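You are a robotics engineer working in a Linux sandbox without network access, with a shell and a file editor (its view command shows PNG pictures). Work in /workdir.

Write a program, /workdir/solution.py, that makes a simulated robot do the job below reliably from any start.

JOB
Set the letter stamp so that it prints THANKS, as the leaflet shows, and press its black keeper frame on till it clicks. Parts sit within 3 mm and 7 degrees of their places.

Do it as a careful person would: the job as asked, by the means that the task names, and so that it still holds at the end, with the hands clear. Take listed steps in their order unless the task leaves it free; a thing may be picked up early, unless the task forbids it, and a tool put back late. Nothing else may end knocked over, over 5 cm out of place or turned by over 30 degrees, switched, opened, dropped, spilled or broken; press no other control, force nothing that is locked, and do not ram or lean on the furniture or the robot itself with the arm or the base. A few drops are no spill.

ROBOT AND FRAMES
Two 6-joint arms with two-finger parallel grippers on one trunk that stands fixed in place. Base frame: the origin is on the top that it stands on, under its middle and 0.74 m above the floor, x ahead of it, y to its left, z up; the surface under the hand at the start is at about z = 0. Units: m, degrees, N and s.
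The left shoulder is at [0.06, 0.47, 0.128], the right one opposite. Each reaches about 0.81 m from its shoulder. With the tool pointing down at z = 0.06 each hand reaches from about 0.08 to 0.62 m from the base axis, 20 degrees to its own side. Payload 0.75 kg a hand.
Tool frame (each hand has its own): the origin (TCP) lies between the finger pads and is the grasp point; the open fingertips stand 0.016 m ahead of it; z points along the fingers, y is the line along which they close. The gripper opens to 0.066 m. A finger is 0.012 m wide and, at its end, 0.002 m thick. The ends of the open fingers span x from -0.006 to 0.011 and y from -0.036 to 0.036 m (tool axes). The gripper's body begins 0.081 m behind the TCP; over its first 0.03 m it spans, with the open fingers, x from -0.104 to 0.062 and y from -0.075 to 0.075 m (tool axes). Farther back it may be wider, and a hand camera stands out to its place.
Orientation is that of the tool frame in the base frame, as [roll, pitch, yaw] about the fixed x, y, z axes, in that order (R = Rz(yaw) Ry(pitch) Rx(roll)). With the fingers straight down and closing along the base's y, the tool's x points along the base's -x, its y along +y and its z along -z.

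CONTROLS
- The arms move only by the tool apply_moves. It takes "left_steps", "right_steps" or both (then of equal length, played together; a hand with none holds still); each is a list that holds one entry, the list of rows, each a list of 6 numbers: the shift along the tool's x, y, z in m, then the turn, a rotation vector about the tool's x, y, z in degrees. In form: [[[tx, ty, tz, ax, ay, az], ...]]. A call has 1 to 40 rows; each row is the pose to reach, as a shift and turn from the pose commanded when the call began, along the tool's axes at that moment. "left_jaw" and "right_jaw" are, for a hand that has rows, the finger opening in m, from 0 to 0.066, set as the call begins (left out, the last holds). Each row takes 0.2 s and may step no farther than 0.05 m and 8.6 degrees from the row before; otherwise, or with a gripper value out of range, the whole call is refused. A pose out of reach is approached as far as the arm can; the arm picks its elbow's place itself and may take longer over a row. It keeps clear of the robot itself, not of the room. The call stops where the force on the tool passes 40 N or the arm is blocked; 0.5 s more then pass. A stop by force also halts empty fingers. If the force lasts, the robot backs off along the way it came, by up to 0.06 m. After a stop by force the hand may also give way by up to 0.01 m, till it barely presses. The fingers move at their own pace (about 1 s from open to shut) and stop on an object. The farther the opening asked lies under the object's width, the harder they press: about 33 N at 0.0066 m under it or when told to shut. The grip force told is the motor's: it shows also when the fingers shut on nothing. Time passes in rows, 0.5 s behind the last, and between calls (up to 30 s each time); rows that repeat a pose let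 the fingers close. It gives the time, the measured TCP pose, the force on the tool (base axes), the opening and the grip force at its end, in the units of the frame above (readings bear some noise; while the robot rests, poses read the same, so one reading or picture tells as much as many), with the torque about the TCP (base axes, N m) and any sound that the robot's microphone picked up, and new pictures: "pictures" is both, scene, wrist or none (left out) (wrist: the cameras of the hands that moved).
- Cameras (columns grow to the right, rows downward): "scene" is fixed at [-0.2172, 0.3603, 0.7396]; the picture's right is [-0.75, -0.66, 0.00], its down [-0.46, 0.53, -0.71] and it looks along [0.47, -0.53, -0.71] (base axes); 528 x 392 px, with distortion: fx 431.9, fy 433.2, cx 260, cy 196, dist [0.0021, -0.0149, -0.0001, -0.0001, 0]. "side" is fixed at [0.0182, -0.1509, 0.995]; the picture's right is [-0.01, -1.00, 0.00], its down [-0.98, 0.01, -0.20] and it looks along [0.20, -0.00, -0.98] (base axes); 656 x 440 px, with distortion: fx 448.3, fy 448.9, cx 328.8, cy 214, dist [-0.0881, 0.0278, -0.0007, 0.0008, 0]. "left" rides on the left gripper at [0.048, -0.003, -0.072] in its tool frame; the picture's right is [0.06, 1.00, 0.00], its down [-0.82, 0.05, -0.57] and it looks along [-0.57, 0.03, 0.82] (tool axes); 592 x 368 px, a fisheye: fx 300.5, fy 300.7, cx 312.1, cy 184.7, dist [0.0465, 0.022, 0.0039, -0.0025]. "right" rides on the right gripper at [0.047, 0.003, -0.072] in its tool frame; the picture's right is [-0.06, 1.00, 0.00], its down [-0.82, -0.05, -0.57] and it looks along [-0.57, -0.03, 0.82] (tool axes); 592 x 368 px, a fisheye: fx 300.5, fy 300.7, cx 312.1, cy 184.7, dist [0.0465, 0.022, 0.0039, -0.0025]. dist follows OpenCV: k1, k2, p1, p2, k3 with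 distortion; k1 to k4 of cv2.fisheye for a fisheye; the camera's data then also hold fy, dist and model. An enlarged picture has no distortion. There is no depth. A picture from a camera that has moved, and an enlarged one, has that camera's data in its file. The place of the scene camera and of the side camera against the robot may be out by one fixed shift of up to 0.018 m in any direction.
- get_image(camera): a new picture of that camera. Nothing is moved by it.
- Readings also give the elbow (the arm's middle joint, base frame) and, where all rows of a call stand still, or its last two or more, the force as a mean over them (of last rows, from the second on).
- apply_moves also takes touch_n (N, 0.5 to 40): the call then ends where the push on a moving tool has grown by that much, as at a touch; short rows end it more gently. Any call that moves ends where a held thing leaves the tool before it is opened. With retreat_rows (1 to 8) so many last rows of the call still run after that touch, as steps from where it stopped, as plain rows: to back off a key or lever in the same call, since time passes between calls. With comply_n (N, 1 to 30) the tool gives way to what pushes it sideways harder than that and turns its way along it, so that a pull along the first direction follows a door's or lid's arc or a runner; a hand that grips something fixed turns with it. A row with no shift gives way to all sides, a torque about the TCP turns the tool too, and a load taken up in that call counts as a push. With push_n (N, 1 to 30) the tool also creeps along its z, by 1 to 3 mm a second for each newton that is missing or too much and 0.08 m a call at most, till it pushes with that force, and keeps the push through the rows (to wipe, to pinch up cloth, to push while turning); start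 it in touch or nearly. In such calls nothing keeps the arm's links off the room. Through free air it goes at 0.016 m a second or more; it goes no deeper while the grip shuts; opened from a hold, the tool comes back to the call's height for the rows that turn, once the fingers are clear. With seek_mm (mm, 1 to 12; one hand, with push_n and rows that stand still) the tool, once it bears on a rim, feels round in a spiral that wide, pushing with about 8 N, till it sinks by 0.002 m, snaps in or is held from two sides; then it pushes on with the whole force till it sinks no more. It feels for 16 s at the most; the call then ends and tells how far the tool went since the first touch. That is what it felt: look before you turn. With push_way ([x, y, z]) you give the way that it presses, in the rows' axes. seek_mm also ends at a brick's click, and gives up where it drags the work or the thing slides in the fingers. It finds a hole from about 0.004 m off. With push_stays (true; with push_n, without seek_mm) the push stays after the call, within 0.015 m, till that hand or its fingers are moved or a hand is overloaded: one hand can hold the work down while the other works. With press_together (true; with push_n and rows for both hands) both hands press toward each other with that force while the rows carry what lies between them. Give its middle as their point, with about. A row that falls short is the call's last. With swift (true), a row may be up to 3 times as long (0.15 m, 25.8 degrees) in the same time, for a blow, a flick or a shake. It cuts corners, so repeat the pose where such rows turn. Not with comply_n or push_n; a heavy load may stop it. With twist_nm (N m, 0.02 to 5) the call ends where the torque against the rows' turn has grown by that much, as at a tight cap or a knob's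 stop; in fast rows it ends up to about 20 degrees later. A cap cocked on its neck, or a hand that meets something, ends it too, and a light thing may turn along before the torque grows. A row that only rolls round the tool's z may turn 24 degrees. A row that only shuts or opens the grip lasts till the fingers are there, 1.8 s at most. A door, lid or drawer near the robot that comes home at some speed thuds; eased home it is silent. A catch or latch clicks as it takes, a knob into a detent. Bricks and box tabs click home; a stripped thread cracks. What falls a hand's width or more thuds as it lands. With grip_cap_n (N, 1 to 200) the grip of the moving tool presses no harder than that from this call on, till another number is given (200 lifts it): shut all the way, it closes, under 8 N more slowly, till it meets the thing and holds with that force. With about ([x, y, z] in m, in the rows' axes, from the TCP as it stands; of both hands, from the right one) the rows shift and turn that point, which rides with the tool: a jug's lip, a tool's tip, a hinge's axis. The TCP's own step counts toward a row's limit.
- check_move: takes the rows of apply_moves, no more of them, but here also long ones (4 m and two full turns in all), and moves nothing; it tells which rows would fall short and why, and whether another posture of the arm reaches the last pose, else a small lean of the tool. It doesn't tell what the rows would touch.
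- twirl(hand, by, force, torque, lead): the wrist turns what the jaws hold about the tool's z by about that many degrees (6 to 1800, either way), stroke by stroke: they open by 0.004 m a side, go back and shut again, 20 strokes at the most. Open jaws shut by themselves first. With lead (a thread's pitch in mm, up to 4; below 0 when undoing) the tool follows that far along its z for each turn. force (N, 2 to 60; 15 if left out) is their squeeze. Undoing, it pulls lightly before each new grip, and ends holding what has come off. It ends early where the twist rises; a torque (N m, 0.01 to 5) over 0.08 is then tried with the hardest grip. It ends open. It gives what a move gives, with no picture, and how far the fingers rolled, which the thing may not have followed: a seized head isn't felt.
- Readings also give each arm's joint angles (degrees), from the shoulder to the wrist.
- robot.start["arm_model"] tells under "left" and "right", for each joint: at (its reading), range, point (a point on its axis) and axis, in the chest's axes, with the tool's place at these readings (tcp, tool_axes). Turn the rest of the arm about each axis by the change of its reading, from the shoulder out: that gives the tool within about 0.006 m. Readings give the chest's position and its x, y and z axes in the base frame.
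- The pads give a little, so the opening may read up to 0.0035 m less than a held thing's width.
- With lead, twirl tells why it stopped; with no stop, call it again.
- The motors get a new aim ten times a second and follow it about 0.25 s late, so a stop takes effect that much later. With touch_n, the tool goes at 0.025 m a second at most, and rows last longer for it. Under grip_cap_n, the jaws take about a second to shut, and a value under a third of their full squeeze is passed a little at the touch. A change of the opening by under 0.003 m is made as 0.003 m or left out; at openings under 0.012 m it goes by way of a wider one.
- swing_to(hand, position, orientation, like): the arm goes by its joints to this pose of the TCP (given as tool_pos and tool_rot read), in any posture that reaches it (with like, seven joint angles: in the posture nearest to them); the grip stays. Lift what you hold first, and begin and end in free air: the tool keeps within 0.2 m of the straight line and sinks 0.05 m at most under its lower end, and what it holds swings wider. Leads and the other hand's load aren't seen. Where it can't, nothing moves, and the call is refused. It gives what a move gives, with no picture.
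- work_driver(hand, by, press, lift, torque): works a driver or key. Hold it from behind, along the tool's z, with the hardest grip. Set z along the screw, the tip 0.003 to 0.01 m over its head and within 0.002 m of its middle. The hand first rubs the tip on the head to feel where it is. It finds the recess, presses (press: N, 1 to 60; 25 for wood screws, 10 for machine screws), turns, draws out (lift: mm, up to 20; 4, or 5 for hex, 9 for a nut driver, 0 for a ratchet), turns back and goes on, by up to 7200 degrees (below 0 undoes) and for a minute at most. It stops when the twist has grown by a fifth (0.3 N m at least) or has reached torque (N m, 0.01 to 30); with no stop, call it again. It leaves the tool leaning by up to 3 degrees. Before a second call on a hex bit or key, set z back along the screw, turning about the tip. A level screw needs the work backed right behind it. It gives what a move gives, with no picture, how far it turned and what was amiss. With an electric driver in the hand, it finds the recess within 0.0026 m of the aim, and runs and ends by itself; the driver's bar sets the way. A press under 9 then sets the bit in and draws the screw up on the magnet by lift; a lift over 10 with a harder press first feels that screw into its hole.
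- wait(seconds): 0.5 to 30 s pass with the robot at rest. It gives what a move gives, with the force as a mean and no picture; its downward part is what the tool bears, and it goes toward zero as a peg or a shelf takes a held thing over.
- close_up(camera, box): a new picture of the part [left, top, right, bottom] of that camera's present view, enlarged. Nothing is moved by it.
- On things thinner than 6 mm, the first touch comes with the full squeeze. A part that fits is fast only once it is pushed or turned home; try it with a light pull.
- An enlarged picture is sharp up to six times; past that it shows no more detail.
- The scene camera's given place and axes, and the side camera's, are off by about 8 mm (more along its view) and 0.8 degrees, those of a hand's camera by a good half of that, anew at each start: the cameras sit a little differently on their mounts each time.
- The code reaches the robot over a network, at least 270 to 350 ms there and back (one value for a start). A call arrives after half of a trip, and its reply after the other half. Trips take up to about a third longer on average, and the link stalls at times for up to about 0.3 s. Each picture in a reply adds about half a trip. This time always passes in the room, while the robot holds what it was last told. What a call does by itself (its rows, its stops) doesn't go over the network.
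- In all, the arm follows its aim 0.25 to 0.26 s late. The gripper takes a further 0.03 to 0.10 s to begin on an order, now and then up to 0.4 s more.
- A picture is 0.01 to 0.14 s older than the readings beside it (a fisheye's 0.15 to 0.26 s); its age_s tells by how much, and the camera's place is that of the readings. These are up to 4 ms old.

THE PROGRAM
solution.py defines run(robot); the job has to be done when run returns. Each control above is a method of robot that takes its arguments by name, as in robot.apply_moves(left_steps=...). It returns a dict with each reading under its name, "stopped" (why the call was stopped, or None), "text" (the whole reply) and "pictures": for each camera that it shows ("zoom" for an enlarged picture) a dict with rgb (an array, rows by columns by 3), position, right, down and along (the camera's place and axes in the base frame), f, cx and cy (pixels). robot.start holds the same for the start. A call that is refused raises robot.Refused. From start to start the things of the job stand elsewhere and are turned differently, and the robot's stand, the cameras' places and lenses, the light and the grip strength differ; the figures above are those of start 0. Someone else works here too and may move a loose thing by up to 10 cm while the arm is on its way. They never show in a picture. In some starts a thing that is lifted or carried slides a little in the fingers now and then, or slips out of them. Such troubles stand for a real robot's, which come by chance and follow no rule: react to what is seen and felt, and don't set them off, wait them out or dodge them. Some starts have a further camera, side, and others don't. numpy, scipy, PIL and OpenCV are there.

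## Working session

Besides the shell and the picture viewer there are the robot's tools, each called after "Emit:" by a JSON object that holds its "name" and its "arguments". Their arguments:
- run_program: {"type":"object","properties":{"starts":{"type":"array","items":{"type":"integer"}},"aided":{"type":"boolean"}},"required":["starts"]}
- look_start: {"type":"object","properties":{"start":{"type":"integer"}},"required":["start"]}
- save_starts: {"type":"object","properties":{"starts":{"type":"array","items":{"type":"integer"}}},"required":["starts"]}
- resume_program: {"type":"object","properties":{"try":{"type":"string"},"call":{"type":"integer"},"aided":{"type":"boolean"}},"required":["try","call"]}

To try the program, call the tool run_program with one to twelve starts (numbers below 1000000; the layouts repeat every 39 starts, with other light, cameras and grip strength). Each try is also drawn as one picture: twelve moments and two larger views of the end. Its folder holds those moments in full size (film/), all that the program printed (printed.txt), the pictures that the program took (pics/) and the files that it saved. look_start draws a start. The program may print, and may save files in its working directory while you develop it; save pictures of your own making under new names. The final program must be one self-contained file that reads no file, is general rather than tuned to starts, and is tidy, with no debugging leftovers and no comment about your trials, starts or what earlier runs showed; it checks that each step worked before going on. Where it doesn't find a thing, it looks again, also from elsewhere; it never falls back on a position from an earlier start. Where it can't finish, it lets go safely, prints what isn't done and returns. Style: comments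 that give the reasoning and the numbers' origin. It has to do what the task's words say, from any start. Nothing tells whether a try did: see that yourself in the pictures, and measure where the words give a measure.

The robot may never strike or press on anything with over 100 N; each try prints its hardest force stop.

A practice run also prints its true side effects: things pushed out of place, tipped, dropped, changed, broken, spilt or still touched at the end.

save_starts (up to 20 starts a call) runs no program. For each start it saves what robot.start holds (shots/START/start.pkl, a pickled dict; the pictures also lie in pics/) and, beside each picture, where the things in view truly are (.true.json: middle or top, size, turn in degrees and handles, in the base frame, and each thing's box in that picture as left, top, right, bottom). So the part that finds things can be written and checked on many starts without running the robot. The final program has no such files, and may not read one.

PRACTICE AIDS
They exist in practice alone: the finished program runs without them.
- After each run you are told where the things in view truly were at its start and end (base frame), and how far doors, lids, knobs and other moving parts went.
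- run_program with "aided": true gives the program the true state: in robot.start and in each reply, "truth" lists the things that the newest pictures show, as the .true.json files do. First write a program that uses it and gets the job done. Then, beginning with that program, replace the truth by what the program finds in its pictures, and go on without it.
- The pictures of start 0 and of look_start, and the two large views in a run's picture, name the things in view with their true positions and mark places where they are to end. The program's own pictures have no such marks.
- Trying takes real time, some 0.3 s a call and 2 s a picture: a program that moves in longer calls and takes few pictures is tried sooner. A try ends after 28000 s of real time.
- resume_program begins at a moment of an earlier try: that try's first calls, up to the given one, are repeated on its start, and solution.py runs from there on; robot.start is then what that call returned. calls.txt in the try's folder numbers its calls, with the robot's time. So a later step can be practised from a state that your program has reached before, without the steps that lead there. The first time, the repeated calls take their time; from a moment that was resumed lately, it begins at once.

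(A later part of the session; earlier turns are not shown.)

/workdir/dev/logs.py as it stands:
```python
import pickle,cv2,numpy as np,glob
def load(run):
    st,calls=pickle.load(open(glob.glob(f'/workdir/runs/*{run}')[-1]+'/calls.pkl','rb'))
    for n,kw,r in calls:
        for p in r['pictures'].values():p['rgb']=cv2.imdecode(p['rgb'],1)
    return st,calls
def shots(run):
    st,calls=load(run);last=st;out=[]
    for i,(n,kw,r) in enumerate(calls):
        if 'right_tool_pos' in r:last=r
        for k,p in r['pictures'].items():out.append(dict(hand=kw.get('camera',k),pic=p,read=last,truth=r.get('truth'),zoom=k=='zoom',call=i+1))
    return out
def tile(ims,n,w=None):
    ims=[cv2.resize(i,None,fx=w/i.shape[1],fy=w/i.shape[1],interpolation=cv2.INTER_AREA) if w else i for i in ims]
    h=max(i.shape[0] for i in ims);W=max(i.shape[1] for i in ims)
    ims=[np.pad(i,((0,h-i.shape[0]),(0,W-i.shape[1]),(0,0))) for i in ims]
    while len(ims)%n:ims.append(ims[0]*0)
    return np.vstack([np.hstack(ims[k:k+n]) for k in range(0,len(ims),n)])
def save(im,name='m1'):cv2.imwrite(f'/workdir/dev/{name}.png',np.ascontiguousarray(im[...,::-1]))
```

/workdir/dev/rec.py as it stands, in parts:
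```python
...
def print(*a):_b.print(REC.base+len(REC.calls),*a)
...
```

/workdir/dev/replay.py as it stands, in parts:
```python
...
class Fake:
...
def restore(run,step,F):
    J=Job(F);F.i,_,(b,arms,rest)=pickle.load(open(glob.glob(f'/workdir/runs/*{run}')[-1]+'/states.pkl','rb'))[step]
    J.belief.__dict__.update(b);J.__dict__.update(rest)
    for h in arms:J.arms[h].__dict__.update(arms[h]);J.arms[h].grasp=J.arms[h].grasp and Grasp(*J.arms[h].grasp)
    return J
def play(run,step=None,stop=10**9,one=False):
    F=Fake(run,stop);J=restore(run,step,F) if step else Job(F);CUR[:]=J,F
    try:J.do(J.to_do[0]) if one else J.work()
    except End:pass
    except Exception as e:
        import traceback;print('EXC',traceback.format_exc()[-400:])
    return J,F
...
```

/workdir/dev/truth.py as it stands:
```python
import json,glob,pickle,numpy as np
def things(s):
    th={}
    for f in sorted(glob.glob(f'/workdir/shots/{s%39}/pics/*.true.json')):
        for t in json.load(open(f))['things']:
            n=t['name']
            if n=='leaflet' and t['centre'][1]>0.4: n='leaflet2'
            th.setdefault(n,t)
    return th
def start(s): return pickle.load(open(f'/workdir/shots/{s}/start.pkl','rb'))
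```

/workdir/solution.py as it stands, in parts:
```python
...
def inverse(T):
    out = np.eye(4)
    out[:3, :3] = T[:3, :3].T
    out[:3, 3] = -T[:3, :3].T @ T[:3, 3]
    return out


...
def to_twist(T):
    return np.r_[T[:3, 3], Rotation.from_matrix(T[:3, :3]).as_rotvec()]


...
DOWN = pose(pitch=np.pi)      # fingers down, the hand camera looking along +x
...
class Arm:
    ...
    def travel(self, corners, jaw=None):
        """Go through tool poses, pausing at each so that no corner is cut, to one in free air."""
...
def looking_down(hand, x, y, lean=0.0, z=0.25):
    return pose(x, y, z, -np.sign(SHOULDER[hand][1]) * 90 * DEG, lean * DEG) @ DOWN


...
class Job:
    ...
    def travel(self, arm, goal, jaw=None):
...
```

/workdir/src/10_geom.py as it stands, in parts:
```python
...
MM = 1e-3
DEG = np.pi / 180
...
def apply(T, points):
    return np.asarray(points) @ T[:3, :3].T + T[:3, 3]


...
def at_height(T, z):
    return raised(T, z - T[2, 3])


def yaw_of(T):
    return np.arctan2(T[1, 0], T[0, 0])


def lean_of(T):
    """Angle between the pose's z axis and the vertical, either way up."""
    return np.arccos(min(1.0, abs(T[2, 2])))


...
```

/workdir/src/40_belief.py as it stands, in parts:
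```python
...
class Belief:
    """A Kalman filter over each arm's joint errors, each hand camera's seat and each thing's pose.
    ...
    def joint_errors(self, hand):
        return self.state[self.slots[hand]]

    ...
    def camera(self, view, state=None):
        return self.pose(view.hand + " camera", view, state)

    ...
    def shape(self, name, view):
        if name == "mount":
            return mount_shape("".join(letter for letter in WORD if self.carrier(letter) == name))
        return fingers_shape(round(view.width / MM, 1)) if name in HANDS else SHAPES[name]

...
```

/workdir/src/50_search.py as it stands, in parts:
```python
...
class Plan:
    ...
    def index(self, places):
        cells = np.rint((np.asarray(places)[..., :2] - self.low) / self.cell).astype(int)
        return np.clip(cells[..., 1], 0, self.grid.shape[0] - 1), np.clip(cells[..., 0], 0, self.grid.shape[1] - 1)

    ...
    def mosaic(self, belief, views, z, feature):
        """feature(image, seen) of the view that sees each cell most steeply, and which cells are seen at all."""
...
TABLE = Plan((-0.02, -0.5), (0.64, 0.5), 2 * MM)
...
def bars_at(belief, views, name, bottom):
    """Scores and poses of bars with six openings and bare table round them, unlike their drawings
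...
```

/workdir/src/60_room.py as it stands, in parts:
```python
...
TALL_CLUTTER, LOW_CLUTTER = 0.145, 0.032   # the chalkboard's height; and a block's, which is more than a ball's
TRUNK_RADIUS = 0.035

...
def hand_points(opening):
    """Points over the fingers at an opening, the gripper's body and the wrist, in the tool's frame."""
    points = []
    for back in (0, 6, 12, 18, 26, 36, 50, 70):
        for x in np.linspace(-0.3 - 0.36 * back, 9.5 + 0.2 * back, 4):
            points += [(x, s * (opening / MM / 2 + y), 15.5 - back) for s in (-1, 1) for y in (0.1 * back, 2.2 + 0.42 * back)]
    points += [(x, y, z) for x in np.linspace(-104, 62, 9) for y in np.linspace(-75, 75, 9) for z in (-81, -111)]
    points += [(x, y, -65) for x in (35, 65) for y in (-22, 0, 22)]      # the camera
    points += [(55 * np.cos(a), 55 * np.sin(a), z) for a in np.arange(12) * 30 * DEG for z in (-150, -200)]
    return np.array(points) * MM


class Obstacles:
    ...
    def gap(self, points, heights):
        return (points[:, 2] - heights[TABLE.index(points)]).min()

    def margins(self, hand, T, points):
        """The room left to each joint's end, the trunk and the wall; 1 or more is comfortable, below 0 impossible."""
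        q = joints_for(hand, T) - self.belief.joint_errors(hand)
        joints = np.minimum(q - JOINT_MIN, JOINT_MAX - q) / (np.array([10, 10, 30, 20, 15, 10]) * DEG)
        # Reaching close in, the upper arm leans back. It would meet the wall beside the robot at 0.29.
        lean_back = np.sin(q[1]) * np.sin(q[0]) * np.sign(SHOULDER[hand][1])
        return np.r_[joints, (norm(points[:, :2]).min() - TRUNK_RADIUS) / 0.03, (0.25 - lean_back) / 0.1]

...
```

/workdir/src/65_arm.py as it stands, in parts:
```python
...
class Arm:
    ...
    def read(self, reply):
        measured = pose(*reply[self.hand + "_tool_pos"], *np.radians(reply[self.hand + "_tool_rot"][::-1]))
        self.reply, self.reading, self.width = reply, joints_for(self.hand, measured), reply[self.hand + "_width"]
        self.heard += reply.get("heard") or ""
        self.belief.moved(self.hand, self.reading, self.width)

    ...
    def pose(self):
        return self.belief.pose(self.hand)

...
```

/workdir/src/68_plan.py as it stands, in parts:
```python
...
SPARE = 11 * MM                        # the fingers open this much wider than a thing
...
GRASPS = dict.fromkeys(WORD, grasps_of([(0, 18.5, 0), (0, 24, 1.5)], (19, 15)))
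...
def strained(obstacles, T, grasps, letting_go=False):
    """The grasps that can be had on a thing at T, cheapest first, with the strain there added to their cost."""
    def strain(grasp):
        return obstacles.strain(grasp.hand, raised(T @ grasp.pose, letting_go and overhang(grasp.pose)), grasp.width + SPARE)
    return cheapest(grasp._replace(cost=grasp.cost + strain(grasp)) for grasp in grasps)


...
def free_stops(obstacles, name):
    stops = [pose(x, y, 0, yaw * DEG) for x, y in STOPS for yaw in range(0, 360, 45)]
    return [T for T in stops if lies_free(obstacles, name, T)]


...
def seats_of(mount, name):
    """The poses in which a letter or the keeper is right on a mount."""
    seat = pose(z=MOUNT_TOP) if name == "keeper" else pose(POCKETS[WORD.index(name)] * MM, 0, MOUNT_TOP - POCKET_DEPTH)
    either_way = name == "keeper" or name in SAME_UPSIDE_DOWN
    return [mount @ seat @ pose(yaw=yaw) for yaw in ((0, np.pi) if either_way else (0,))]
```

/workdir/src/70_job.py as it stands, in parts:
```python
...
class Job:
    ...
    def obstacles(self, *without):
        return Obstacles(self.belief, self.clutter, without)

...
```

```bash
cd /workdir && cat src/50_search.py dev/rec.py dev/replay.py dev/fits.py dev/pics.py dev/map.py dev/pl.py; ls runs
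```

```text
# ---------------------------------------------------------------- searching pictures from above

class Plan:
    """A level grid in the base frame; rows run along y and columns along x."""

    def __init__(self, low, high, cell):
        self.low, self.cell = np.array(low, float), cell
        self.grid = np.stack(np.meshgrid(*(np.arange(a, b, cell) for a, b in zip(low, high))), -1)

    def index(self, places):
        cells = np.rint((np.asarray(places)[..., :2] - self.low) / self.cell).astype(int)
        return np.clip(cells[..., 1], 0, self.grid.shape[0] - 1), np.clip(cells[..., 0], 0, self.grid.shape[1] - 1)

    def look(self, belief, view, z):
        """A view laid on the plane at height z, and how steeply (a cosine, 0 if unseen) it sees each cell."""
        camera = belief.camera(view)
        points = apply(inverse(camera), np.dstack([self.grid, np.full(self.grid.shape[:2], z)]))
        pixels = view.project(points)
        steepness = (camera[2, 3] - z) / norm(points) * view.contains(pixels) * (points[..., 2] > 0.01)
        return view.sample(view.smooth, pixels), steepness * (view.sample(hand_cover(belief, view), pixels) < 0.01)

    def mosaic(self, belief, views, z, feature):
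        """feature(image, seen) of the view that sees each cell most steeply, and which cells are seen at all."""
        best, out = np.full(self.grid.shape[:2], 0.5), None
        for view in views:
            image, steepness = self.look(belief, view, z)
            values, steepness = feature(image, steepness > 0.5), cv2.erode(steepness, np.ones((3, 3)))
            out = np.zeros_like(values) if out is None else out
            out[steepness > best] = values[steepness > best]
            best = np.maximum(best, steepness)
        return out, best > 0.5


def hand_cover(belief, view):
    """The part of a picture that the fingers and what they hold cover."""
    cover = np.zeros(view.rgb.shape[:2], np.float32)
    for name in [view.hand] + view.held:
        T = belief.seen_from(view, name)
        for corners in belief.shape(name, view).corners:
            # The lens bends straight edges, so each solid is drawn from a mesh of small triangles.
            for triangle in ConvexHull(corners).simplices:
                pixels = view.project(apply(T, MESH @ corners[triangle]))
                cv2.fillPoly(cover, [np.rint(np.clip(pixels, -3000, 3000)).astype(np.int32)], 1)
    return cv2.dilate(cover, np.ones((7, 7)))


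MESH = np.vstack([np.linspace(a, b, 8) for a, b in zip(np.eye(3), np.roll(np.eye(3), -1, 0))])


def peaks(score, apart, least, most):
    """Rows and columns of a map's highest local peaks."""
    found = np.argwhere((score >= cv2.dilate(score, np.ones((apart, apart)))) & (score > least))
    return found[np.argsort(-score[tuple(found.T)])[:most]]


def letter_bank():
    """Every letter's face at every 5 degrees and a pixel a millimetre, ready for normalised correlation."""
    faces, masks, labels = [], [], []
    for letter in STROKES:
        face, mask = np.full((250, 250), 0.3, np.float32), np.zeros((250, 250), np.float32)
        face[35:215, 55:195], mask[25:225, 45:205] = 1, 1
        face = cv2.GaussianBlur(face - 0.8 * ink(letter, 2.8), (0, 0), 11)      # as bold and blurred as from afar
        for degrees in range(0, 360, 5):
            turn = cv2.getRotationMatrix2D((124.5, 124.5), -degrees, 1)
            small, inside = (cv2.resize(cv2.warpAffine(image, turn, (250, 250)), (25, 25), interpolation=cv2.INTER_AREA).ravel()
                             for image in (face, mask))
            inside = inside > 0.5
            small = (small - small[inside].mean()) * inside
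            faces.append(small / norm(small))
            masks.append(inside)
            labels.append((letter, degrees * DEG))
    return np.array(faces), np.array(masks[:72], np.float32), labels


FACES, FACE_MASKS, FACE_LABELS = letter_bank()


def likenesses(patches):
    """Correlation of flattened patches with each of FACES."""
    variance = patches ** 2 @ FACE_MASKS.T - (patches @ FACE_MASKS.T) ** 2 / FACE_MASKS.sum(1)
    return patches @ FACES.T / np.tile(np.sqrt(np.maximum(variance, 1)), len(STROKES))


def shows_letter(view, T, letter):
    """Whether the block fitted at T (camera's frame) bears that letter, the right way up."""
    face = np.dstack([*np.mgrid[-12:13, -12:13][::-1] * MM, np.full((25, 25), (PLATE_TOP + BLOCK_TOP) / 2)])
    likeness = likenesses(view.sample(view.smooth, view.project(apply(T, face))).min(2).reshape(1, -1))[0]
    return likeness[FACE_LABELS.index((letter, 0))] > max(likeness.max() - 0.06, 0.4)


def find_letters(belief, view):
    """The upright blocks in a view, as (likeness, letter, pose in the camera's frame), best first."""
    camera = belief.camera(view)
    height = camera[2, 3] - PLATE_TOP
    plan = Plan(camera[:2, 3] - 1.2 * height, camera[:2, 3] + 1.2 * height, MM)
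    image, steepness = plan.look(belief, view, (PLATE_TOP + BLOCK_TOP) / 2)
    white = image.min(2)
    usable = cv2.erode((steepness > 0.62).astype(np.uint8), np.ones((17, 17)), borderValue=0)
    usable[:16], usable[-16:], usable[:, :16], usable[:, -16:] = 0, 0, 0, 0
    plates = cv2.morphologyEx(white, cv2.MORPH_CLOSE, np.ones((5, 5)))
    blobs = (cv2.GaussianBlur(plates, (0, 0), 5) - cv2.GaussianBlur(plates, (0, 0), 12)) * usable
    found = []
    for row, column in peaks(blobs, 15, 3, 40):
        patches = np.lib.stride_tricks.sliding_window_view(white[row - 16:row + 17, column - 16:column + 17], (25, 25))
        likeness = likenesses(patches.reshape(81, -1))
        shift, face = np.unravel_index(likeness.argmax(), likeness.shape)
        letter, yaw = FACE_LABELS[face]
        place = plan.grid[row + shift // 9 - 4, column + shift % 9 - 4]
        found.append((likeness.max(), letter, inverse(camera) @ pose(*place, 0, yaw)))
    return sorted((f for f in found if f[0] > MAYBE), key=lambda f: -f[0])


# Likenesses: faces seen steeply reach 0.85 and more. From aslant they fall to 0.7, where one letter
# may pass for another (up to 0.8) and so may the leaflet's drawings (up to 0.75).
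MAYBE, LIKELY, SURE = 0.72, 0.8, 0.85


TABLE = Plan((-0.02, -0.5), (0.64, 0.5), 2 * MM)


def tints(image, seen):
    """Colour apart from brightness, counted from the table's, which fills most of a view."""
    shade = np.log(image + 5)
    shade -= shade.mean(2, keepdims=True)
    return shade - np.median(shade[seen], 0)


def edge_ways(image, _):
    """The way across each cell's edge as cosine and sine of twice its angle, so that it is the same
    whichever side is brighter. Its length goes from 0 on the plain table to 1 on any clear edge."""
    shade = np.log(image + 12)
    dx, dy = (cv2.Sobel(shade, -1, *order) / 8 for order in ((1, 0), (0, 1)))
    return np.dstack([(dx ** 2 - dy ** 2).sum(2), (2 * dx * dy).sum(2)]) / ((dx ** 2 + dy ** 2).sum(2)[..., None] + 0.06 ** 2)


def find_bar(belief, views, name):
    """The pose of the mount or the keeper, or None. The keeper may lie on its cradle, the table, the mount or the letters."""
    bottoms = [0] if name == "mount" else [KEEPER_REST, 0, MOUNT_TOP, MOUNT_TOP - POCKET_DEPTH + BLOCK_TOP]
    found = [bar for bottom in bottoms for bar in bars_at(belief, views, name, bottom)]
    return max(found, key=lambda bar: bar[0])[1] if found else None


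def bars_at(belief, views, name, bottom):
    """Scores and poses of bars with six openings and bare table round them, unlike their drawings
    in the leaflet. Only the mount is maple."""
    edges = SHAPES[name].edges[SHAPES[name].edges[:, 2] > SHAPES[name].edges[:, 2].max() - 0.1 * MM]
    ways, tint = (TABLE.mosaic(belief, views, bottom + edges[0, 2], feature)[0] for feature in (edge_ways, tints))
    ways = cv2.split(cv2.GaussianBlur(ways, (0, 0), 0.7))
    yaws, scores = np.arange(0, 180, 3) * DEG, []
    for yaw in yaws:
        groups = []      # the rails' edges and the rungs' edges must both be there
        for group, across in ((abs(edges[:, 3]) > 0.5, yaw + np.pi / 2), (abs(edges[:, 3]) < 0.5, yaw)):
            cells = np.rint(apply(pose(yaw=yaw), edges[group, :3]) / TABLE.cell).astype(int) + 45
            kernel = np.zeros((91, 91), np.float32)
            np.add.at(kernel, (cells[:, 1], cells[:, 0]), 1 / group.sum())
            field = ways[0] * float(np.cos(2 * across)) + ways[1] * float(np.sin(2 * across))
            groups.append(np.maximum(cv2.filter2D(field, -1, kernel, borderType=cv2.BORDER_CONSTANT), 0))
        scores.append(np.sqrt(groups[0] * groups[1]))
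    score, which = np.max(scores, 0), np.argmax(scores, 0)
    for cell in map(tuple, peaks(score, 31, 0.3, 8)):
        T = pose(*TABLE.grid[cell], bottom, yaws[which[cell]])
        rails, beside = (tint[TABLE.index(apply(T, [(x * MM, s * y * MM, 0) for x in range(-70, 71, 5) for s in (-1, 1)]))]
                         for y in (16, 42))
        maple = np.median(rails[:, 0] - rails[:, 2]) > MAPLE
        if np.mean(norm(beside) < NOT_TABLE) > 0.3 and maple == (name == "mount"):
            yield score[cell], T


NOT_TABLE = 0.12      # the table's own tints stay under 0.08, shadows included; grey things show 0.17 and more
MAPLE = 0.43          # red over blue: 0.6 to 0.7 for the mount and 0.2 to 0.25 for the black keeper


# ---- development recorder (not part of the final program)
import pickle as _pickle, time as _time, traceback as _tb, builtins as _b, copy as _copy
class _Rec:
    def __init__(s,r):s._r=r;s.start=r.start;s.Refused=r.Refused;s.calls=[];s.states={};s.base=0
    def __getattr__(s,n):
        def f(**kw):
            r=getattr(s._r,n)(**kw)
            ex={k:v for k,v in r.items() if k not in('text','pictures','truth','stops so far','stopped') and not k.startswith(('left_','right_','chest','clock','right joints allow','left joints allow')) and v is not None}
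            if ex and n not in('close_up','get_image','check_move'):debug('#',n,str(ex)[:220],quiet=ex==s.__dict__.get('ex'))
            s.ex=ex
            e=dict(r);e['pictures']={k:dict(p,rgb=cv2.imencode('.png',p['rgb'])[1]) for k,p in r.get('pictures',{}).items()}
            s.calls.append((n,kw,e));return r
        return f
def print(*a):_b.print(REC.base+len(REC.calls),*a)
LOG=[]
def debug(*a,quiet=False):
    LOG.append(' '.join(map(str,(REC.base+len(REC.calls),*a))))
    if not quiet:print(*a)
def _state(J):
    arms={h:{k:({a:b for a,b in v.items() if a!='pictures'} if k=='reply' else tuple(v) if k=='grasp' and v else v) for k,v in A.__dict__.items() if k not in('robot','belief')} for h,A in J.arms.items()}
    return _copy.deepcopy((J.belief.__dict__,arms,{k:v for k,v in J.__dict__.items() if k not in('robot','belief','arms')}))
def _restore(J,st):
    b,arms,rest=_copy.deepcopy(st);J.belief.__dict__.update(b);J.__dict__.update(rest)
    for h in arms:J.arms[h].__dict__.update(arms[h]);J.arms[h].grasp=J.arms[h].grasp and Grasp(*J.arms[h].grasp)
_do,_init=Job.do,Job.__init__
def _do2(J,step):
    REC.states.setdefault(step,(len(REC.calls),REC.base+len(REC.calls),_state(J)));_do(J,step)
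def _init2(J,robot):
    _init(J,robot)
    if globals().get('RESUME'):
        _,REC.base,st=_pickle.load(open('/workdir/runs/%s/states.pkl'%RESUME[0],'rb'))[RESUME[1]];_restore(J,st)
_run=run
def run(robot):
    global REC
    REC=_Rec(robot);Job.do,Job.__init__=_do2,_init2
    try:_run(REC)
    except Exception:_b.print(" | ".join(l.strip() for l in _tb.format_exc().splitlines() if l.strip()[0] not in "~^")[-420:])
    finally:
        open('log.txt','w').write('\n'.join(LOG)+'\n')
        _pickle.dump(({k:v for k,v in REC.start.items() if k!='pictures'},REC.calls),open('calls.pkl','wb'));_pickle.dump(REC.states,open('states.pkl','wb'))
from sv import *
import core,copy
class End(BaseException):pass
class Fake:
    class Refused(Exception):pass
    def __init__(s,run,stop=10**9):s.start,s.calls=load(run);s.i=0;s.stop=min(stop,len(s.calls))
    def __getattr__(s,n):
        def f(**kw):
            if s.i>=s.stop:raise End
            m,k,r=s.calls[s.i];s.i+=1
            if m!=n or ('pictures' in kw)!=('pictures' in k):print('diverged at',s.i,m,n);raise End
            return r
        return f
CUR=[None,None]
def restore(run,step,F):
    J=Job(F);F.i,_,(b,arms,rest)=pickle.load(open(glob.glob(f'/workdir/runs/*{run}')[-1]+'/states.pkl','rb'))[step]
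    J.belief.__dict__.update(b);J.__dict__.update(rest)
    for h in arms:J.arms[h].__dict__.update(arms[h]);J.arms[h].grasp=J.arms[h].grasp and Grasp(*J.arms[h].grasp)
    return J
def play(run,step=None,stop=10**9,one=False):
    F=Fake(run,stop);J=restore(run,step,F) if step else Job(F);CUR[:]=J,F
    try:J.do(J.to_do[0]) if one else J.work()
    except End:pass
    except Exception as e:
        import traceback;print('EXC',traceback.format_exc()[-400:])
    return J,F
U=np.array([MM,MM,MM,DEG,DEG,DEG])

def state_of(J):
    arms={h:{k:({a:b for a,b in v.items() if a!='pictures'} if k=='reply' else tuple(v) if k=='grasp' and v else v) for k,v in A.__dict__.items() if k not in('robot','belief')} for h,A in J.arms.items()}
    return copy.deepcopy((J.belief.__dict__,arms,{k:v for k,v in J.__dict__.items() if k not in('robot','belief','arms')}))
def restate(run):
    S={};do=Job.do
    def do2(J,step):S.setdefault(step,(CUR[1].i,CUR[1].i,state_of(J)));do(J,step)
    Job.do=do2;play(run);Job.do=do
    pickle.dump(S,open(glob.glob(f'/workdir/runs/*{run}')[-1]+'/states.pkl','wb'));return {k:v[0] for k,v in S.items()}
"""fits.py run step stop name [first]: draw the fits of a thing"""
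from replay import *
import core,sys
def fits(run,step,stop,names,first=0,quiet=True):
    out=[];f0=Belief.fit
    if quiet:core.debug=lambda *a,**k:None
    def fit(B,view,name,guess=None):
        f=f0(B,view,name,guess)
        if name in names and CUR[1].i>=first:out.append((CUR[1].i,name,view,f,B.seen_from(view,name),B.shape(name,view),B.scene(view,name),copy.deepcopy(B)))
        return f
    Belief.fit=fit;play(run,step,stop);Belief.fit=f0
    return out
def show(o,k=1.5):
    i,name,view,f,E,shape,scene,B=o
    im=draw(view,shape,E,scene,k=k,col=(255,0,0))
    if f:draw(view,shape,f.pose,scene,im,k=k)
    t='%d %s '%(i,name)+('share %.2f n %d sur %.0f'%(f.share,f.count,f.surprise) if f else 'None')
    return cv2.putText(im,t,(4,18),0,.6,(255,255,0),2)
if __name__=='__main__':
    a=sys.argv;O=fits(a[1],a[2] if a[2]!='-' else None,int(a[3]),a[4].split(','),int(a[5]) if a[5:] else 0)
    for o in O:print(o[0],o[1],o[3] and '%.2f %d %.0f'%(o[3].share,o[3].count,o[3].surprise),o[3] and (to_twist(inverse(o[4])@o[3].pose)/U).round(1))
    save(tile([show(o) for o in O[:4]],2,760))
"""pics.py run first last [n]: the plain pictures between two calls"""
from logs import *
import sys
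a=sys.argv;S=[s for s in shots(a[1]) if int(a[2])<=s['call']<=int(a[3]) and (not s['zoom'] or a[5:])]
n=int(a[4]) if a[4:] else 3
save(tile([cv2.putText((255*(s['pic']['rgb']/255)**.75).astype(np.uint8),'%d %s'%(s['call'],s['hand']),(4,22),0,.8,(255,255,0),2) for s in S[:n*n]],n,1380//n))
from sv import *
import truth
ims=[]
for s in range(39):
    th=truth.things(s);im=np.full((300,215,3),255,np.uint8)
    P=lambda p:(np.c_[(np.array(p)[...,0]+.02)*300,(0.5-np.array(p)[...,1])*300]*4).astype(np.int32)
    def rect(c,l,w,yaw,col,f=True):
        T=pose(c[0],c[1],0,yaw*DEG);cv2.fillPoly(im,[P(apply(T,[[a*l/2,b*w/2,0] for a,b in((1,1),(1,-1),(-1,-1),(-1,1))]))],col,cv2.LINE_AA,2)
    for h in HANDS:
        for r in(.2,.565):cv2.circle(im,tuple(P([SHOULDER[h]])[0]//4),int(r*300),(200,200,200),1,cv2.LINE_AA)
    cv2.circle(im,tuple(P([[0,0]])[0]//4),14,(0,0,0),-1)
    C=dict(red=(255,0,0),orange=(255,140,0),yellow=(210,210,0),green=(0,160,0),blue=(0,0,255),purple=(150,0,200),pink=(150,150,150),teal=(150,150,150))
    for n,t in th.items():
        col=C.get(n.split()[0],(0,0,0) if 'keeper' in n else (200,150,80) if 'mount' in n else (180,200,220))
        rect(t['centre'],max(t['size'][0],.01),max(t['size'][1],.01),t['yaw'],col)
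    cv2.putText(im,str(s),(2,14),0,.5,(0,0,0));cv2.rectangle(im,(0,0),(214,299),(0,0,0));ims.append(im)
save(tile(ims,8))
from sv import *
import truth,sys
def world(s):
    B=Belief();tr=true_of(s);th=truth.things(s)
    for h in HANDS:B.moved(h,np.zeros(6),.06)
    for n,v in tr.items():B.place(n,pose(v[0],v[1],.012*(n=='keeper'),v[2]*DEG),spread_of(1,1,1,1))
    H=np.zeros(TABLE.grid.shape[:2],np.float32);k=tr['keeper']
    H[(abs(TABLE.grid-[k[0]+.025,k[1]+.43])<[.035,.08]).all(-1)]=.145
    if 'leaflet' in th:
        t=th['leaflet'];P=apply(inverse(pose(*t['centre'][:2],0,t['yaw']*DEG)),np.dstack([TABLE.grid,H*0]))
        H=np.maximum(H,np.clip((P[...,1]+.0965)*2,0,.27)*(abs(P[...,0])<.21))
    return B,grown(H.astype(np.float32),.008)
for s in map(int,sys.argv[1:]) if sys.argv[1:] else range(39):
    B,H=world(s);out=[];t=time.time()
    for n in list(WORD)+['keeper']:
        if n not in B.things:out.append(n+'?');continue
        O=Obstacles(B,H,[n]);seats=seats_of(B.pose('mount'),n);G=strained(O,B.pose(n),GRASPS[n]);leg=plan_carry(O,n,G,seats)
        if leg.grasp:
            g=leg.grasp;out.append('%s:%s%.1f%s'%(n[0],g.hand[0],leg.cost,'' if leg.target[2,3]>0 else '*')+('(%d)'%(joints_for(g.hand,leg.target@g.pose)[2]/DEG) if joints_for(g.hand,leg.target@g.pose)[2]<55*DEG else ''))
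        else:out.append('%s:NO-%s'%(n[0],'end' if G else 'PICK'))
        B.place(n,seats[0],spread_of(1,1,1,1),'mount')
    if any('NO' in o or '(' in o or float(o[3:6])>3.5 for o in out if '?' not in o):print(s,*out,'%.0fs'%(time.time()-t),flush=True)
003_start6
004_start6
005_start4
006_start4
007_start6
008_start13
008_start7
009_start14
009_start9
010_start14
011_start0
011_start2
011_start30
011_start35
011_start37
011_start5
012_start9
013_start9
014_start9
015_start1
016_start39
016_start41
016_start43
016_start47
016_start51
016_start56
017_start57
017_start63
017_start65
017_start69
017_start74
017_start75
017_start78
017_start95
```

```bash
cd /workdir && cat dev/sv.py dev/core.py | head -60; cat runs/017_start95/log.txt | head; cat runs/017_start65/log.txt | head; ls runs/017_start95; cat > dev/t.py <<'E'
from replay import *
import sys
def why(J,name):
    B=J.belief;O=J.obstacles(name)
    G=strained(O,B.pose(name),GRASPS[name])
    print(name,'at',B.pose(name)[:2,3].round(3),round(yaw_of(B.pose(name))/DEG),'pick',[(g.hand,round(g.cost,1),g.crosswise) for g in G[:6]],len(G))
    for T in seats_of(B.pose('mount'),name):
        L=strained(O,T,[g for g in GRASPS[name] if g.crosswise],True)
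        print(' seat',T[:2,3].round(3),round(yaw_of(T)/DEG),[(g.hand,round(g.cost,1)) for g in L[:6]],len(L))
    print(' stops',len(free_stops(O,name)),sorted({tuple(T[:2,3].round(2)) for T in free_stops(O,name)}))
ims=[]
for run in ('017_start95','017_start65'):
    J=restore(run,'T',Fake(run));why(J,'T')
    H=J.obstacles().heights;ims.append(cv2.applyColorMap(np.clip(np.sqrt(H/.15)*255,0,255).astype(np.uint8),cv2.COLORMAP_JET)[::-1,:,::-1])
save(tile(ims,2,560))
E
cd dev && python3 t.py
```

```text
from core import *
from logs import *
import truth,time,sys
COL=dict(T='red',H='orange',A='yellow',N='green',K='blue',S='purple',E='pink',Y='teal')
def true_of(r):
    th=truth.things(r);o={L:th.get(c+' letter block') for L,c in COL.items()};o['mount']=th.get('maple stamp mount');o['keeper']=th.get('black keeper frame')
    k=o['keeper']['centre'];o['E']=o['E'] or dict(centre=[k[0]-.057,k[1]+.2],turn=-90);o['Y']=o['Y'] or dict(centre=[k[0]-.057,k[1]-.14],turn=-90)
    return {k:np.r_[t['centre'][:2],[t[a] for a in t if 'turn' in a or 'yaw' in a][0]] for k,t in o.items() if t}
def rd(r,h):return joints_for(h,pose(*r[h+'_tool_pos'],*(np.array(r[h+'_tool_rot'])[::-1]*DEG))),r[h+'_width']
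def views(run,B):
    for s in shots(run):
        for h in HANDS:B.moved(h,*rd(s['read'],h))
        yield View(s['hand'],s['pic'],*rd(s['read'],s['hand']))
FP=[]
if __name__=='__main__':
  for r in (2,5,35,37):
    B=Belief();tr=true_of(r);ims=[];print('start',r)
    for i,v in zip(range(7),views(f'011_start{r}',B)):
        t=time.time();ok=B.observe(v,v.hand);F=find_letters(B,v);line=[]
        for sc,L,T in F:
            e=norm(T[:2,3]-tr[L][:2])*1e3;s=''
            if e>90 and sc>.62:
                u=v.project(apply(inverse(B.pose(v.hand+' camera',v))@T,[0,0,.029]));FP.append(cv2.putText(cv2.resize(cv2.getRectSubPix(v.rgb.astype(np.uint8),(60,60),tuple(u)),(150,150)),'%s %.2f'%(L,sc),(2,12),0,.45,(255,255,0)))
            if sc>.76 and e<90:
                if L not in B.things:B.place(L,T,spread_of(30,.1,.1,10))
                if L in SAME_UPSIDE_DOWN and T[:3,0]@B.pose(L)[:3,0]<0:T=T@pose(yaw=np.pi)
                f=B.bearing(v,L,T);s='/%.0f'%(f.surprise) if f else '/none'
                if f and f.share>.6 and f.surprise<40:B.absorb(v,L,f)
            if sc>.72:line.append('%s %.2f (%.0f)%s'%(L,sc,e,s))
        print(' ',v.hand[0],ok,'%.1fs'%(time.time()-t),' '.join(line[:8]))
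        im=v.rgb.astype(np.uint8);im[hand_cover(B,v)>0,1]+=60;ims.append(im)
    for h in HANDS:print(h,B.joint_errors(h)/DEG,np.sqrt(np.diag(B.spread))[B.slots[h]]/DEG)
    print(' '.join('%s %s'%(L,((B.pose(L)[:2,3]-tr[L][:2])*1e3).round().astype(int)) for L in B.things))
  save(np.vstack([tile([ims[1],ims[4]],2),tile(FP[:24],8,148)]))
import glob
for f in sorted(glob.glob('/workdir/src/[1-9]*.py')):exec(compile(open(f).read(),f,'exec'))
np.set_printoptions(linewidth=200,precision=2,suppress=True,sign=' ')
def draw(view,shape,T,scene=(),im=None,k=2,col=(0,255,0)):
    if im is None:im=cv2.resize((255*(view.rgb/255)**.7).astype(np.uint8),None,fx=k,fy=k,interpolation=cv2.INTER_CUBIC)
    for u in Outline(view,shape,T,scene).pixels:cv2.circle(im,tuple(int(v) for v in ((u+.5)*k-.5)*8),8,col,-1,cv2.LINE_AA,3)
    return im
def debug(*a,quiet=False):print(*a)
27 bar keeper [ 0.3659 -0.0545  0.0123] 0.5
31 bar mount [1.364e-01 2.146e-01 2.000e-04] 0.0
27 bar mount [ 0.1205  0.0479 -0.    ] 0.2
27 bar keeper [ 0.3627 -0.0604  0.0119] 0.3
calls.pkl
calls.txt
film
film.png
log.txt
pics
printed.txt
solution.py
states.pkl
T at [ 0.43 -0.12] 179 pick [('right', np.float64(0.0), True), ('right', np.float64(0.0), False), ('right', np.float64(0.0), False), ('right', np.float64(0.2), False), ('right', np.float64(0.2), False), ('right', np.float64(0.2), True)] 44
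 seat [ 0.08  0.23] 164 [] 0
 stops 184 [(np.float64(0.15), np.float64(-0.16)), (np.float64(0.15), np.float64(-0.1)), (np.float64(0.15), np.float64(-0.05)), (np.float64(0.15), np.float64(0.0)), (np.float64(0.15), np.float64(0.05)), (np.float64(0.15), np.float64(0.1)), (np.float64(0.19), np.float64(-0.16)), (np.float64(0.19), np.float64(-0.1)), (np.float64(0.19), np.float64(-0.05)), (np.float64(0.19), np.float64(0.0)), (np.float64(0.19), np.float64(0.05)), (np.float64(0.19), np.float64(0.1)), (np.float64(0.23), np.float64(-0.1)), (np.float64(0.23), np.float64(-0.05)), (np.float64(0.23), np.float64(0.0)), (np.float64(0.23), np.float64(0.05)), (np.float64(0.23), np.float64(0.1)), (np.float64(0.27), np.float64(-0.16)), (np.float64(0.27), np.float64(-0.1)), (np.float64(0.27), np.float64(-0.05)), (np.float64(0.27), np.float64(0.0)), (np.float64(0.27), np.float64(0.05)), (np.float64(0.27), np.float64(0.1))]
T at [ 0.18  0.19] -24 pick [('left', np.float64(0.0), True), ('left', np.float64(0.0), True), ('left', np.float64(0.0), False), ('left', np.float64(0.0), False), ('left', np.float64(0.2), True), ('left', np.float64(0.2), False)] 60
 seat [ 0.1  -0.01] -108 [] 0
 stops 149 [(np.float64(0.15), np.float64(-0.16)), (np.float64(0.15), np.float64(-0.1)), (np.float64(0.15), np.float64(-0.05)), (np.float64(0.15), np.float64(0.0)), (np.float64(0.19), np.float64(-0.16)), (np.float64(0.19), np.float64(-0.1)), (np.float64(0.19), np.float64(-0.05)), (np.float64(0.19), np.float64(0.05)), (np.float64(0.23), np.float64(-0.16)), (np.float64(0.23), np.float64(-0.1)), (np.float64(0.23), np.float64(-0.05)), (np.float64(0.23), np.float64(0.05)), (np.float64(0.23), np.float64(0.1)), (np.float64(0.27), np.float64(-0.16)), (np.float64(0.27), np.float64(-0.1)), (np.float64(0.27), np.float64(-0.05)),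 (np.float64(0.27), np.float64(0.0)), (np.float64(0.27), np.float64(0.05)), (np.float64(0.27), np.float64(0.1))]
```

View /workdir/dev/m1.png

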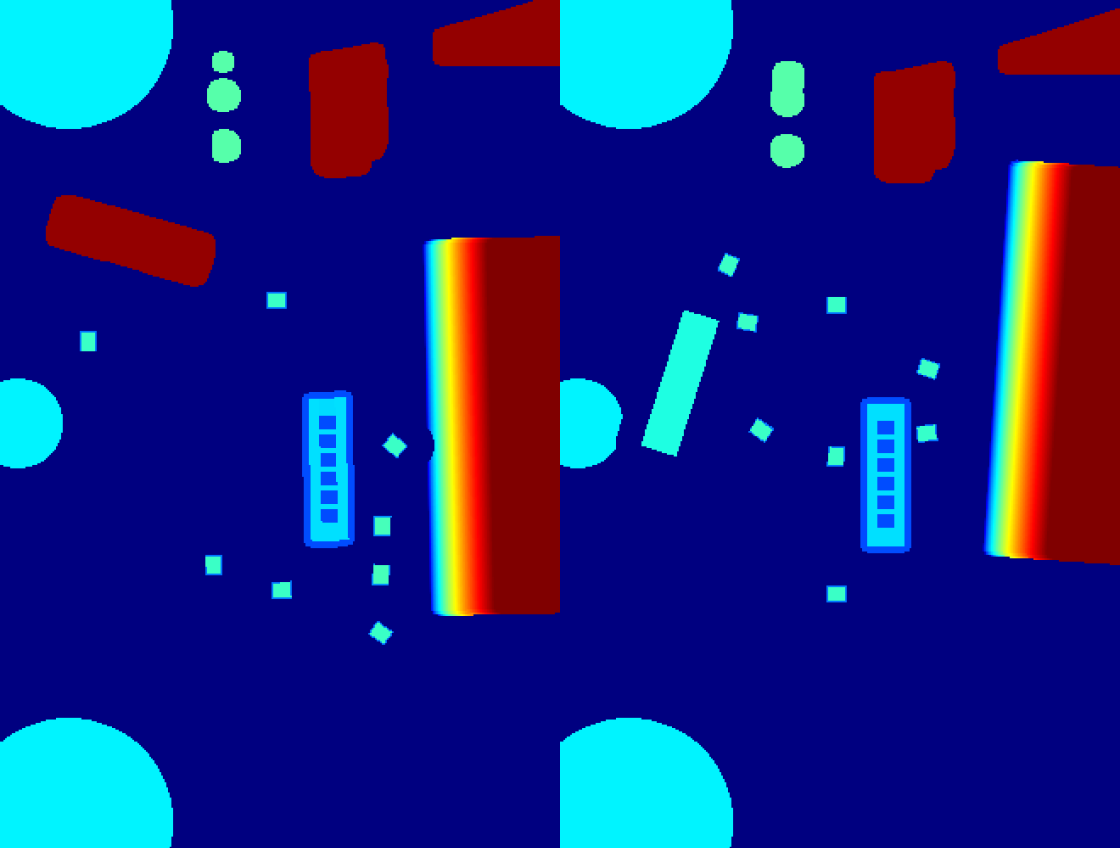

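```bash
cd /workdir && cat > dev/t.py <<'E'
from replay import *
import sys
run='017_start65'
J=restore(run,'T',Fake(run));B=J.belief
print(B.joint_errors('left')/DEG,B.joint_errors('right')/DEG)
for flip in(0,np.pi):
  for name in 'TS':
    O=J.obstacles(name)
    for T in seats_of(B.pose('mount')@pose(yaw=flip),name)[:1]:
        R=[]
        for g in GRASPS[name]:
            if not g.crosswise or g.cost>1:continue
            P=T@g.pose;pts=apply(P,hand_points(g.width+SPARE));m=O.margins(g.hand,P,pts);m2=O.margins(g.hand,at_height(P,.09),pts)
            R.append((min(m.min(),m2.min()),g.hand,round(lean_of(P)/DEG),round(yaw_of(P)/DEG),np.minimum(m,m2).round(2),round(O.gap(pts,O.near)/MM,1)))
        print(flip,name,T[:2,3].round(3))
        for r in sorted(R,key=lambda r:-r[0])[:4]:print('  ',*r[1:])
E
cd dev && python3 t.py; cd ..; python3 - <<'E'
import json,glob
print(open('runs/017_start65/printed.txt').read()[:1500])
E
cd dev; python3 -c "
from logs import *
from PIL import Image
a=[np.array(Image.open(f'/workdir/start0/pics/000_{n}.png').convert('RGB')) for n in ('scene','side')]
save(np.hstack([cv2.resize(x,(int(x.shape[1]*520/x.shape[0]),520)) for x in a]))"
```

```text
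[ 0.14 -0.11  0.14 -0.45 -0.66 -2.43] [ 0.51 -0.1   0.36 -0.66 -1.51 -0.4 ]
0 T [ 0.1  -0.01]
   right 30 -108 [ 8.83  1.21  0.34  3.68  0.07 15.93 -0.02 10.36] 3.1
   left 30 -108 [ 9.17  4.94  1.96  2.48  0.98  3.96 -0.02  4.45] 3.1
   right 0 -108 [ 8.61  3.74  1.77  3.96  3.1  15.86 -0.24  6.8 ] 4.9
   left 0 -108 [ 8.54  3.71  1.76  3.99  3.14  1.67 -0.24  6.86] 4.9
0 S [ 0.14  0.1 ]
   left 10 -108 [ 9.51  5.8   1.74  3.63  2.11  2.98  2.14  3.07] 4.0
   left 0 -108 [ 9.21  5.35  1.99  3.99  2.85  2.33  1.6   3.93] 4.7
   left 20 -108 [ 9.86  6.13  1.5   2.99  1.43  4.03  2.73  2.37] 3.4
   left 20 72 [  9.77   6.06   1.56   3.03   1.48  11.87   1.2    2.57] 3.3
3.141592653589793 T [ 0.14  0.1 ]
   left 10 -108 [ 9.51  5.8   1.74  3.63  2.11  2.98  2.14  3.07] 4.0
   left 0 -108 [ 9.21  5.35  1.99  3.99  2.85  2.33  1.6   3.93] 4.7
   left 20 -108 [ 9.86  6.13  1.5   2.99  1.43  4.03  2.73  2.37] 3.4
   left 20 72 [  9.77   6.06   1.56   3.03   1.48  11.87   1.2    2.57] 3.3
3.141592653589793 S [ 0.1  -0.01]
   right 30 -108 [ 8.83  1.21  0.34  3.68  0.07 15.93 -0.02 10.36] 3.1
   left 30 -108 [ 9.17  4.94  1.96  2.48  0.98  3.96 -0.02  4.45] 3.1
   right 0 -108 [ 8.61  3.74  1.77  3.96  3.1  15.86 -0.24  6.8 ] 4.9
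   left 0 -108 [ 8.54  3.71  1.76  3.99  3.14  1.67 -0.24  6.86] 4.9
27 Stopped, as there is no way to bring T to its place. Not done: T, H, A, N, K, S, keeper, click.
```

View /workdir/dev/m1.png

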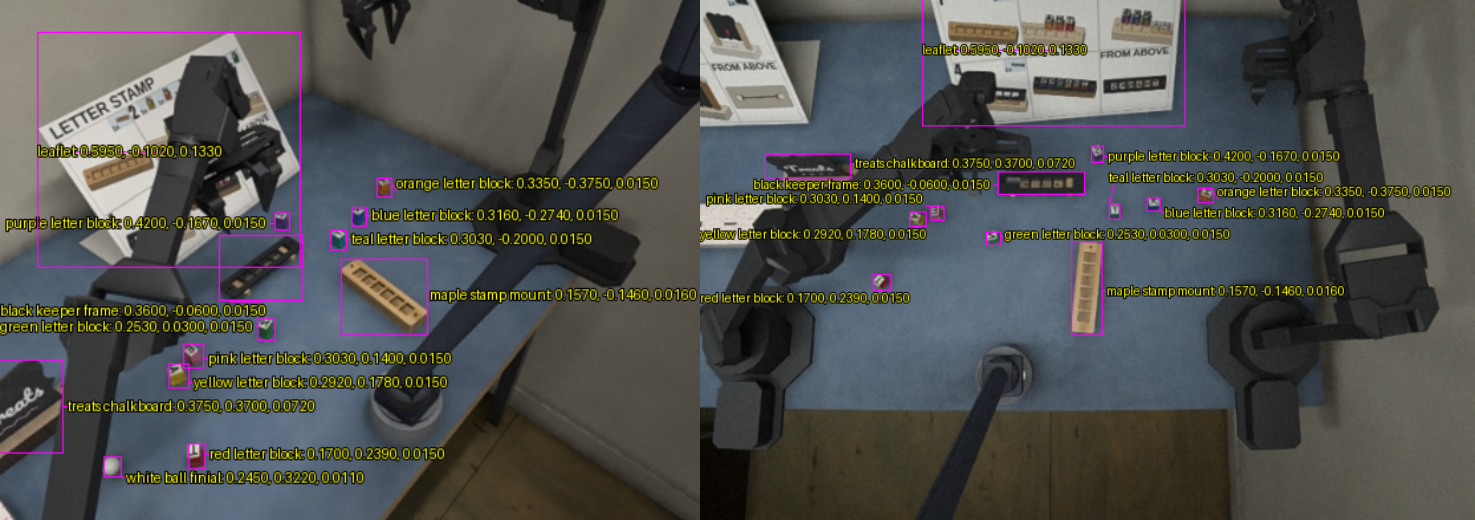

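```bash
cd /workdir && cat src/[1-9]*.py > solution.py && cat >> solution.py <<'E'

def debug(*a,**k):pass
def run(robot):
    J=Job(robot);arm=J.arms['left']
    shown=0
    for jaw in (0.03,):
        arm.travel([looking_down('left',0.2,0.15,0,z=0.1)],jaw)
        def ok(T):
            nonlocal shown
            rows=[(to_twist(inverse(arm.aim)@X)/[1,1,1,DEG,DEG,DEG]).tolist() for X in (pose(0.1,0.05)@T,T)]
            r=robot.check_move(left_steps=[rows]);t=r['text']
            key=''.join(c for c in t if not c.isdigit())[:90]
            if key not in seen:seen.add(key);print(t[:400])
            return t
        seen=set()
        for yaw in range(-180,180,15):
            out=[]
            lo,hi=0.04,0.17
            a=30*DEG
            def at(r):return pose(r*np.cos(a),r*np.sin(a),0.04,a+yaw*DEG)@DOWN
            ref=ok(at(hi))
            for _ in range(6):
                m=(lo+hi)/2
                if ('short' in ok(at(m)).replace('No row','x').replace('no row','x'))==('short' in ref.replace('No row','x').replace('no row','x')) and len(ok(at(m)))<len(ref)+10:hi=m
                else:lo=m
            print(yaw,round(hi/MM),len(ref))
E
```

```text
(no output)
```

Emit:
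{"name": "run_program", "arguments": {"starts": [0]}}

```text
start 0: the program ran to its end; ended at 80 s after 253 calls; force stops 0; side effects: none; picture: runs/018_start0/film.png
truly, at the start (base frame, m): maple stamp mount middle [0.157, -0.146, 0.016], turned -6.0 degrees; red letter block middle [0.17, 0.239, 0.015], turned 51.0 degrees; orange letter block middle [0.335, -0.375, 0.015], turned 160.0 degrees; yellow letter block middle [0.292, 0.178, 0.015], turned 157.0 degrees; green letter block middle [0.253, 0.03, 0.015], turned -166.0 degrees; blue letter block middle [0.316, -0.274, 0.015], turned 2.0 degrees; purple letter block middle [0.42, -0.167, 0.015], turned 114.0 degrees; black keeper frame middle [0.36, -0.06, 0.015], turned -90.0 degrees; pink letter block middle [0.303, 0.14, 0.015], turned -90.0 degrees; teal letter block middle [0.303, -0.2, 0.015], turned -90.0 degrees; leaflet middle [0.595, -0.102, 0.133], turned -85.0 degrees; white ball finial middle [0.245, 0.322, 0.011], turned -90.0 degrees; treats chalkboard middle [0.375, 0.37, 0.072], turned -90.0 degrees; white ball finial middle [0.245, 0.38, 0.011], turned -90.0 degrees
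truly, at the end (base frame, m): maple stamp mount middle [0.157, -0.146, 0.016], turned -6.0 degrees; red letter block middle [0.17, 0.239, 0.015], turned 51.0 degrees; orange letter block middle [0.335, -0.375, 0.015], turned 160.0 degrees; yellow letter block middle [0.292, 0.178, 0.015], turned 157.0 degrees; green letter block middle [0.253, 0.03, 0.015], turned -166.0 degrees; blue letter block middle [0.316, -0.274, 0.015], turned 2.0 degrees; purple letter block middle [0.42, -0.167, 0.015], turned 114.0 degrees; black keeper frame middle [0.36, -0.06, 0.015], turned -90.0 degrees; pink letter block middle [0.303, 0.14, 0.015], turned -90.0 degrees; white ball finial middle [0.245, 0.322, 0.011], turned -90.0 degrees; white ball finial middle [0.245, 0.38, 0.011], turned -90.0 degrees; treats chalkboard middle [0.375, 0.37, 0.072], turned -90.0 degrees; teal letter block middle [0.303, -0.2, 0.015], turned -90.0 degrees; terrazzo sign foot middle [0.28, 0.54, 0.016], turned -90.0 degrees; leaflet middle [0.595, -0.102, 0.133], turned -85.0 degrees
every row is in reach
left hand would fall short: row 2 (row 2: the arm would meet the robot's body; short by 0.012 m and 0.0 degrees; no clear posture reaches the last pose from here; it does with the tool turned by [-14.0, 4.0, 0.0] degrees about the base axes)
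-180 115 21
-165 109 21
-150 73 21
-135 77 21
-120 79 21
-105 89 21
-90 89 21
-75 91 21
-60 81 21
-45 81 21
-30 77 21
-15 75 21
0 77 21
15 68 21
30 75 21
45 81 21
left hand would fall short: row 2 (row 2: joint 6 at its end (1 is at the shoulder); short by 0.025 m and 1.0 degrees; no clear posture reaches the last pose from here)
60 95 21
left hand would fall short: row 1, 2 (row 1: joint 6 at its end (1 is at the shoulder); short by 0.01 m and 17.0 degrees; no clear posture reaches the last pose from here; it does with the tool turned by [4.0, -14.0, 0.0] degrees about the base axes)
75 42 250
90 170 168
105 89 21
120 83 21
135 79 21
150 85 21
165 115 21
```

```bash
cd /workdir && python3 - <<'E'
import re
p='src/60_room.py';s=open(p).read()
old=s[s.index("    points += [(x, y, z) for x in np.linspace(-104, 62, 9)"):s.index("    return np.array(points) * MM")]
new='''    # The body is a cross: the fingers' rail along y and a bracket along -x, on a hub that bears the camera.
    points += [(x, y, z) for x in (-17, 0, 17) for y in np.linspace(-75, 75, 9) for z in (-81, -111)]
    points += [(x, y, z) for x in np.linspace(-104, 62, 9) for y in (-20, 0, 20) for z in (-81, -111)]
    points += [(62 * np.cos(a), 62 * np.sin(a), z) for a in np.arange(16) * 22.5 * DEG for z in (-81, -111, -150, -200)]
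    points += [(x, y, -65) for x in (35, 65) for y in (-22, 0, 22)]      # the camera
'''
s=s.replace(old,new).replace("TRUNK_RADIUS = 0.035","TRUNK_RADIUS = 0.032                       # a pole 0.021 m in radius, and a margin")
open(p,'w').write(s)
E
cd dev; python3 t.py | head -12; cat > t2.py <<'E'
from replay import *
import core
run='017_start95'
nb=Job.note_bar
def note(J,views,name):
    B=J.belief
    if name=='mount':
        print('bars',[(round(float(s),2),T[:2,3].round(3),round(yaw_of(T)/DEG)) for s,T in bars_at(B,views,name,0)])
        f0=Belief.fit
        def fit(B,view,name,guess=None):
            f=f0(B,view,name,guess);print('  fit',view.hand,f and (round(f.share,2),f.count,round(f.surprise)));return f
        Belief.fit=fit
        ims=[TABLE.mosaic(B,views,.025,lambda i,s:i)[0][::-1].astype(np.uint8)]
        if len(views)>5:save(tile(ims,1,600))
    r=nb(J,views,name)
    if name=='mount':Belief.fit=f0
    return r
Job.note_bar=note
play(run,None,32)
E
python3 t2.py
```

```text
[ 0.14 -0.11  0.14 -0.45 -0.66 -2.43] [ 0.51 -0.1   0.36 -0.66 -1.51 -0.4 ]
0 T [ 0.1  -0.01]
   left 30 -108 [ 9.17  4.94  1.96  2.48  0.98  3.96  1.16  4.45] 3.1
   left 30 72 [  9.11   4.89   2.02   2.56   1.04  11.73   0.93   4.64] 3.0
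   right 20 -108 [  8.77   2.21   0.92   3.78   1.16  16.     0.7    9.1 ] 3.5
   left 20 -108 [ 8.94  4.67  2.23  3.31  1.75  2.74  0.7   5.07] 3.5
0 S [ 0.14  0.1 ]
   left 0 -108 [ 9.21  5.35  1.99  3.99  2.85  2.33  2.58  3.93] 4.7
   left 10 72 [  9.43   5.7    1.8    3.65   2.16  13.18   2.03   3.28] 3.9
   left 0 72 [  9.14   5.22   2.05   3.99   2.89  13.93   1.79   4.16] 4.7
   left 10 -108 [ 9.51  5.8   1.74  3.63  2.11  2.98  2.93  3.07] 4.0
3.141592653589793 T [ 0.14  0.1 ]
bars []
bar keeper [ 0.37 -0.05  0.01] 0.5
bars [(0.54, array([ 0.14,  0.22]), 165)]
  fit right (0.92, 238, 6)
bar mount [ 0.14  0.21  0.  ] 0.0
EXC                       ~~~~~~^^
  File "/workdir/src/70_job.py", line 405, in work
    self.do(self.to_do[0])
    ~~~~~~~^^^^^^^^^^^^^^^
  File "/workdir/src/70_job.py", line 397, in do
    self.fit(step)
    ~~~~~~~~^^^^^^
  File "/workdir/src/70_job.py", line 308, in fit
    raise Unfinished(f"there is no way to bring {name} to its place")
core.Unfinished: there is no way to bring T to its place
```

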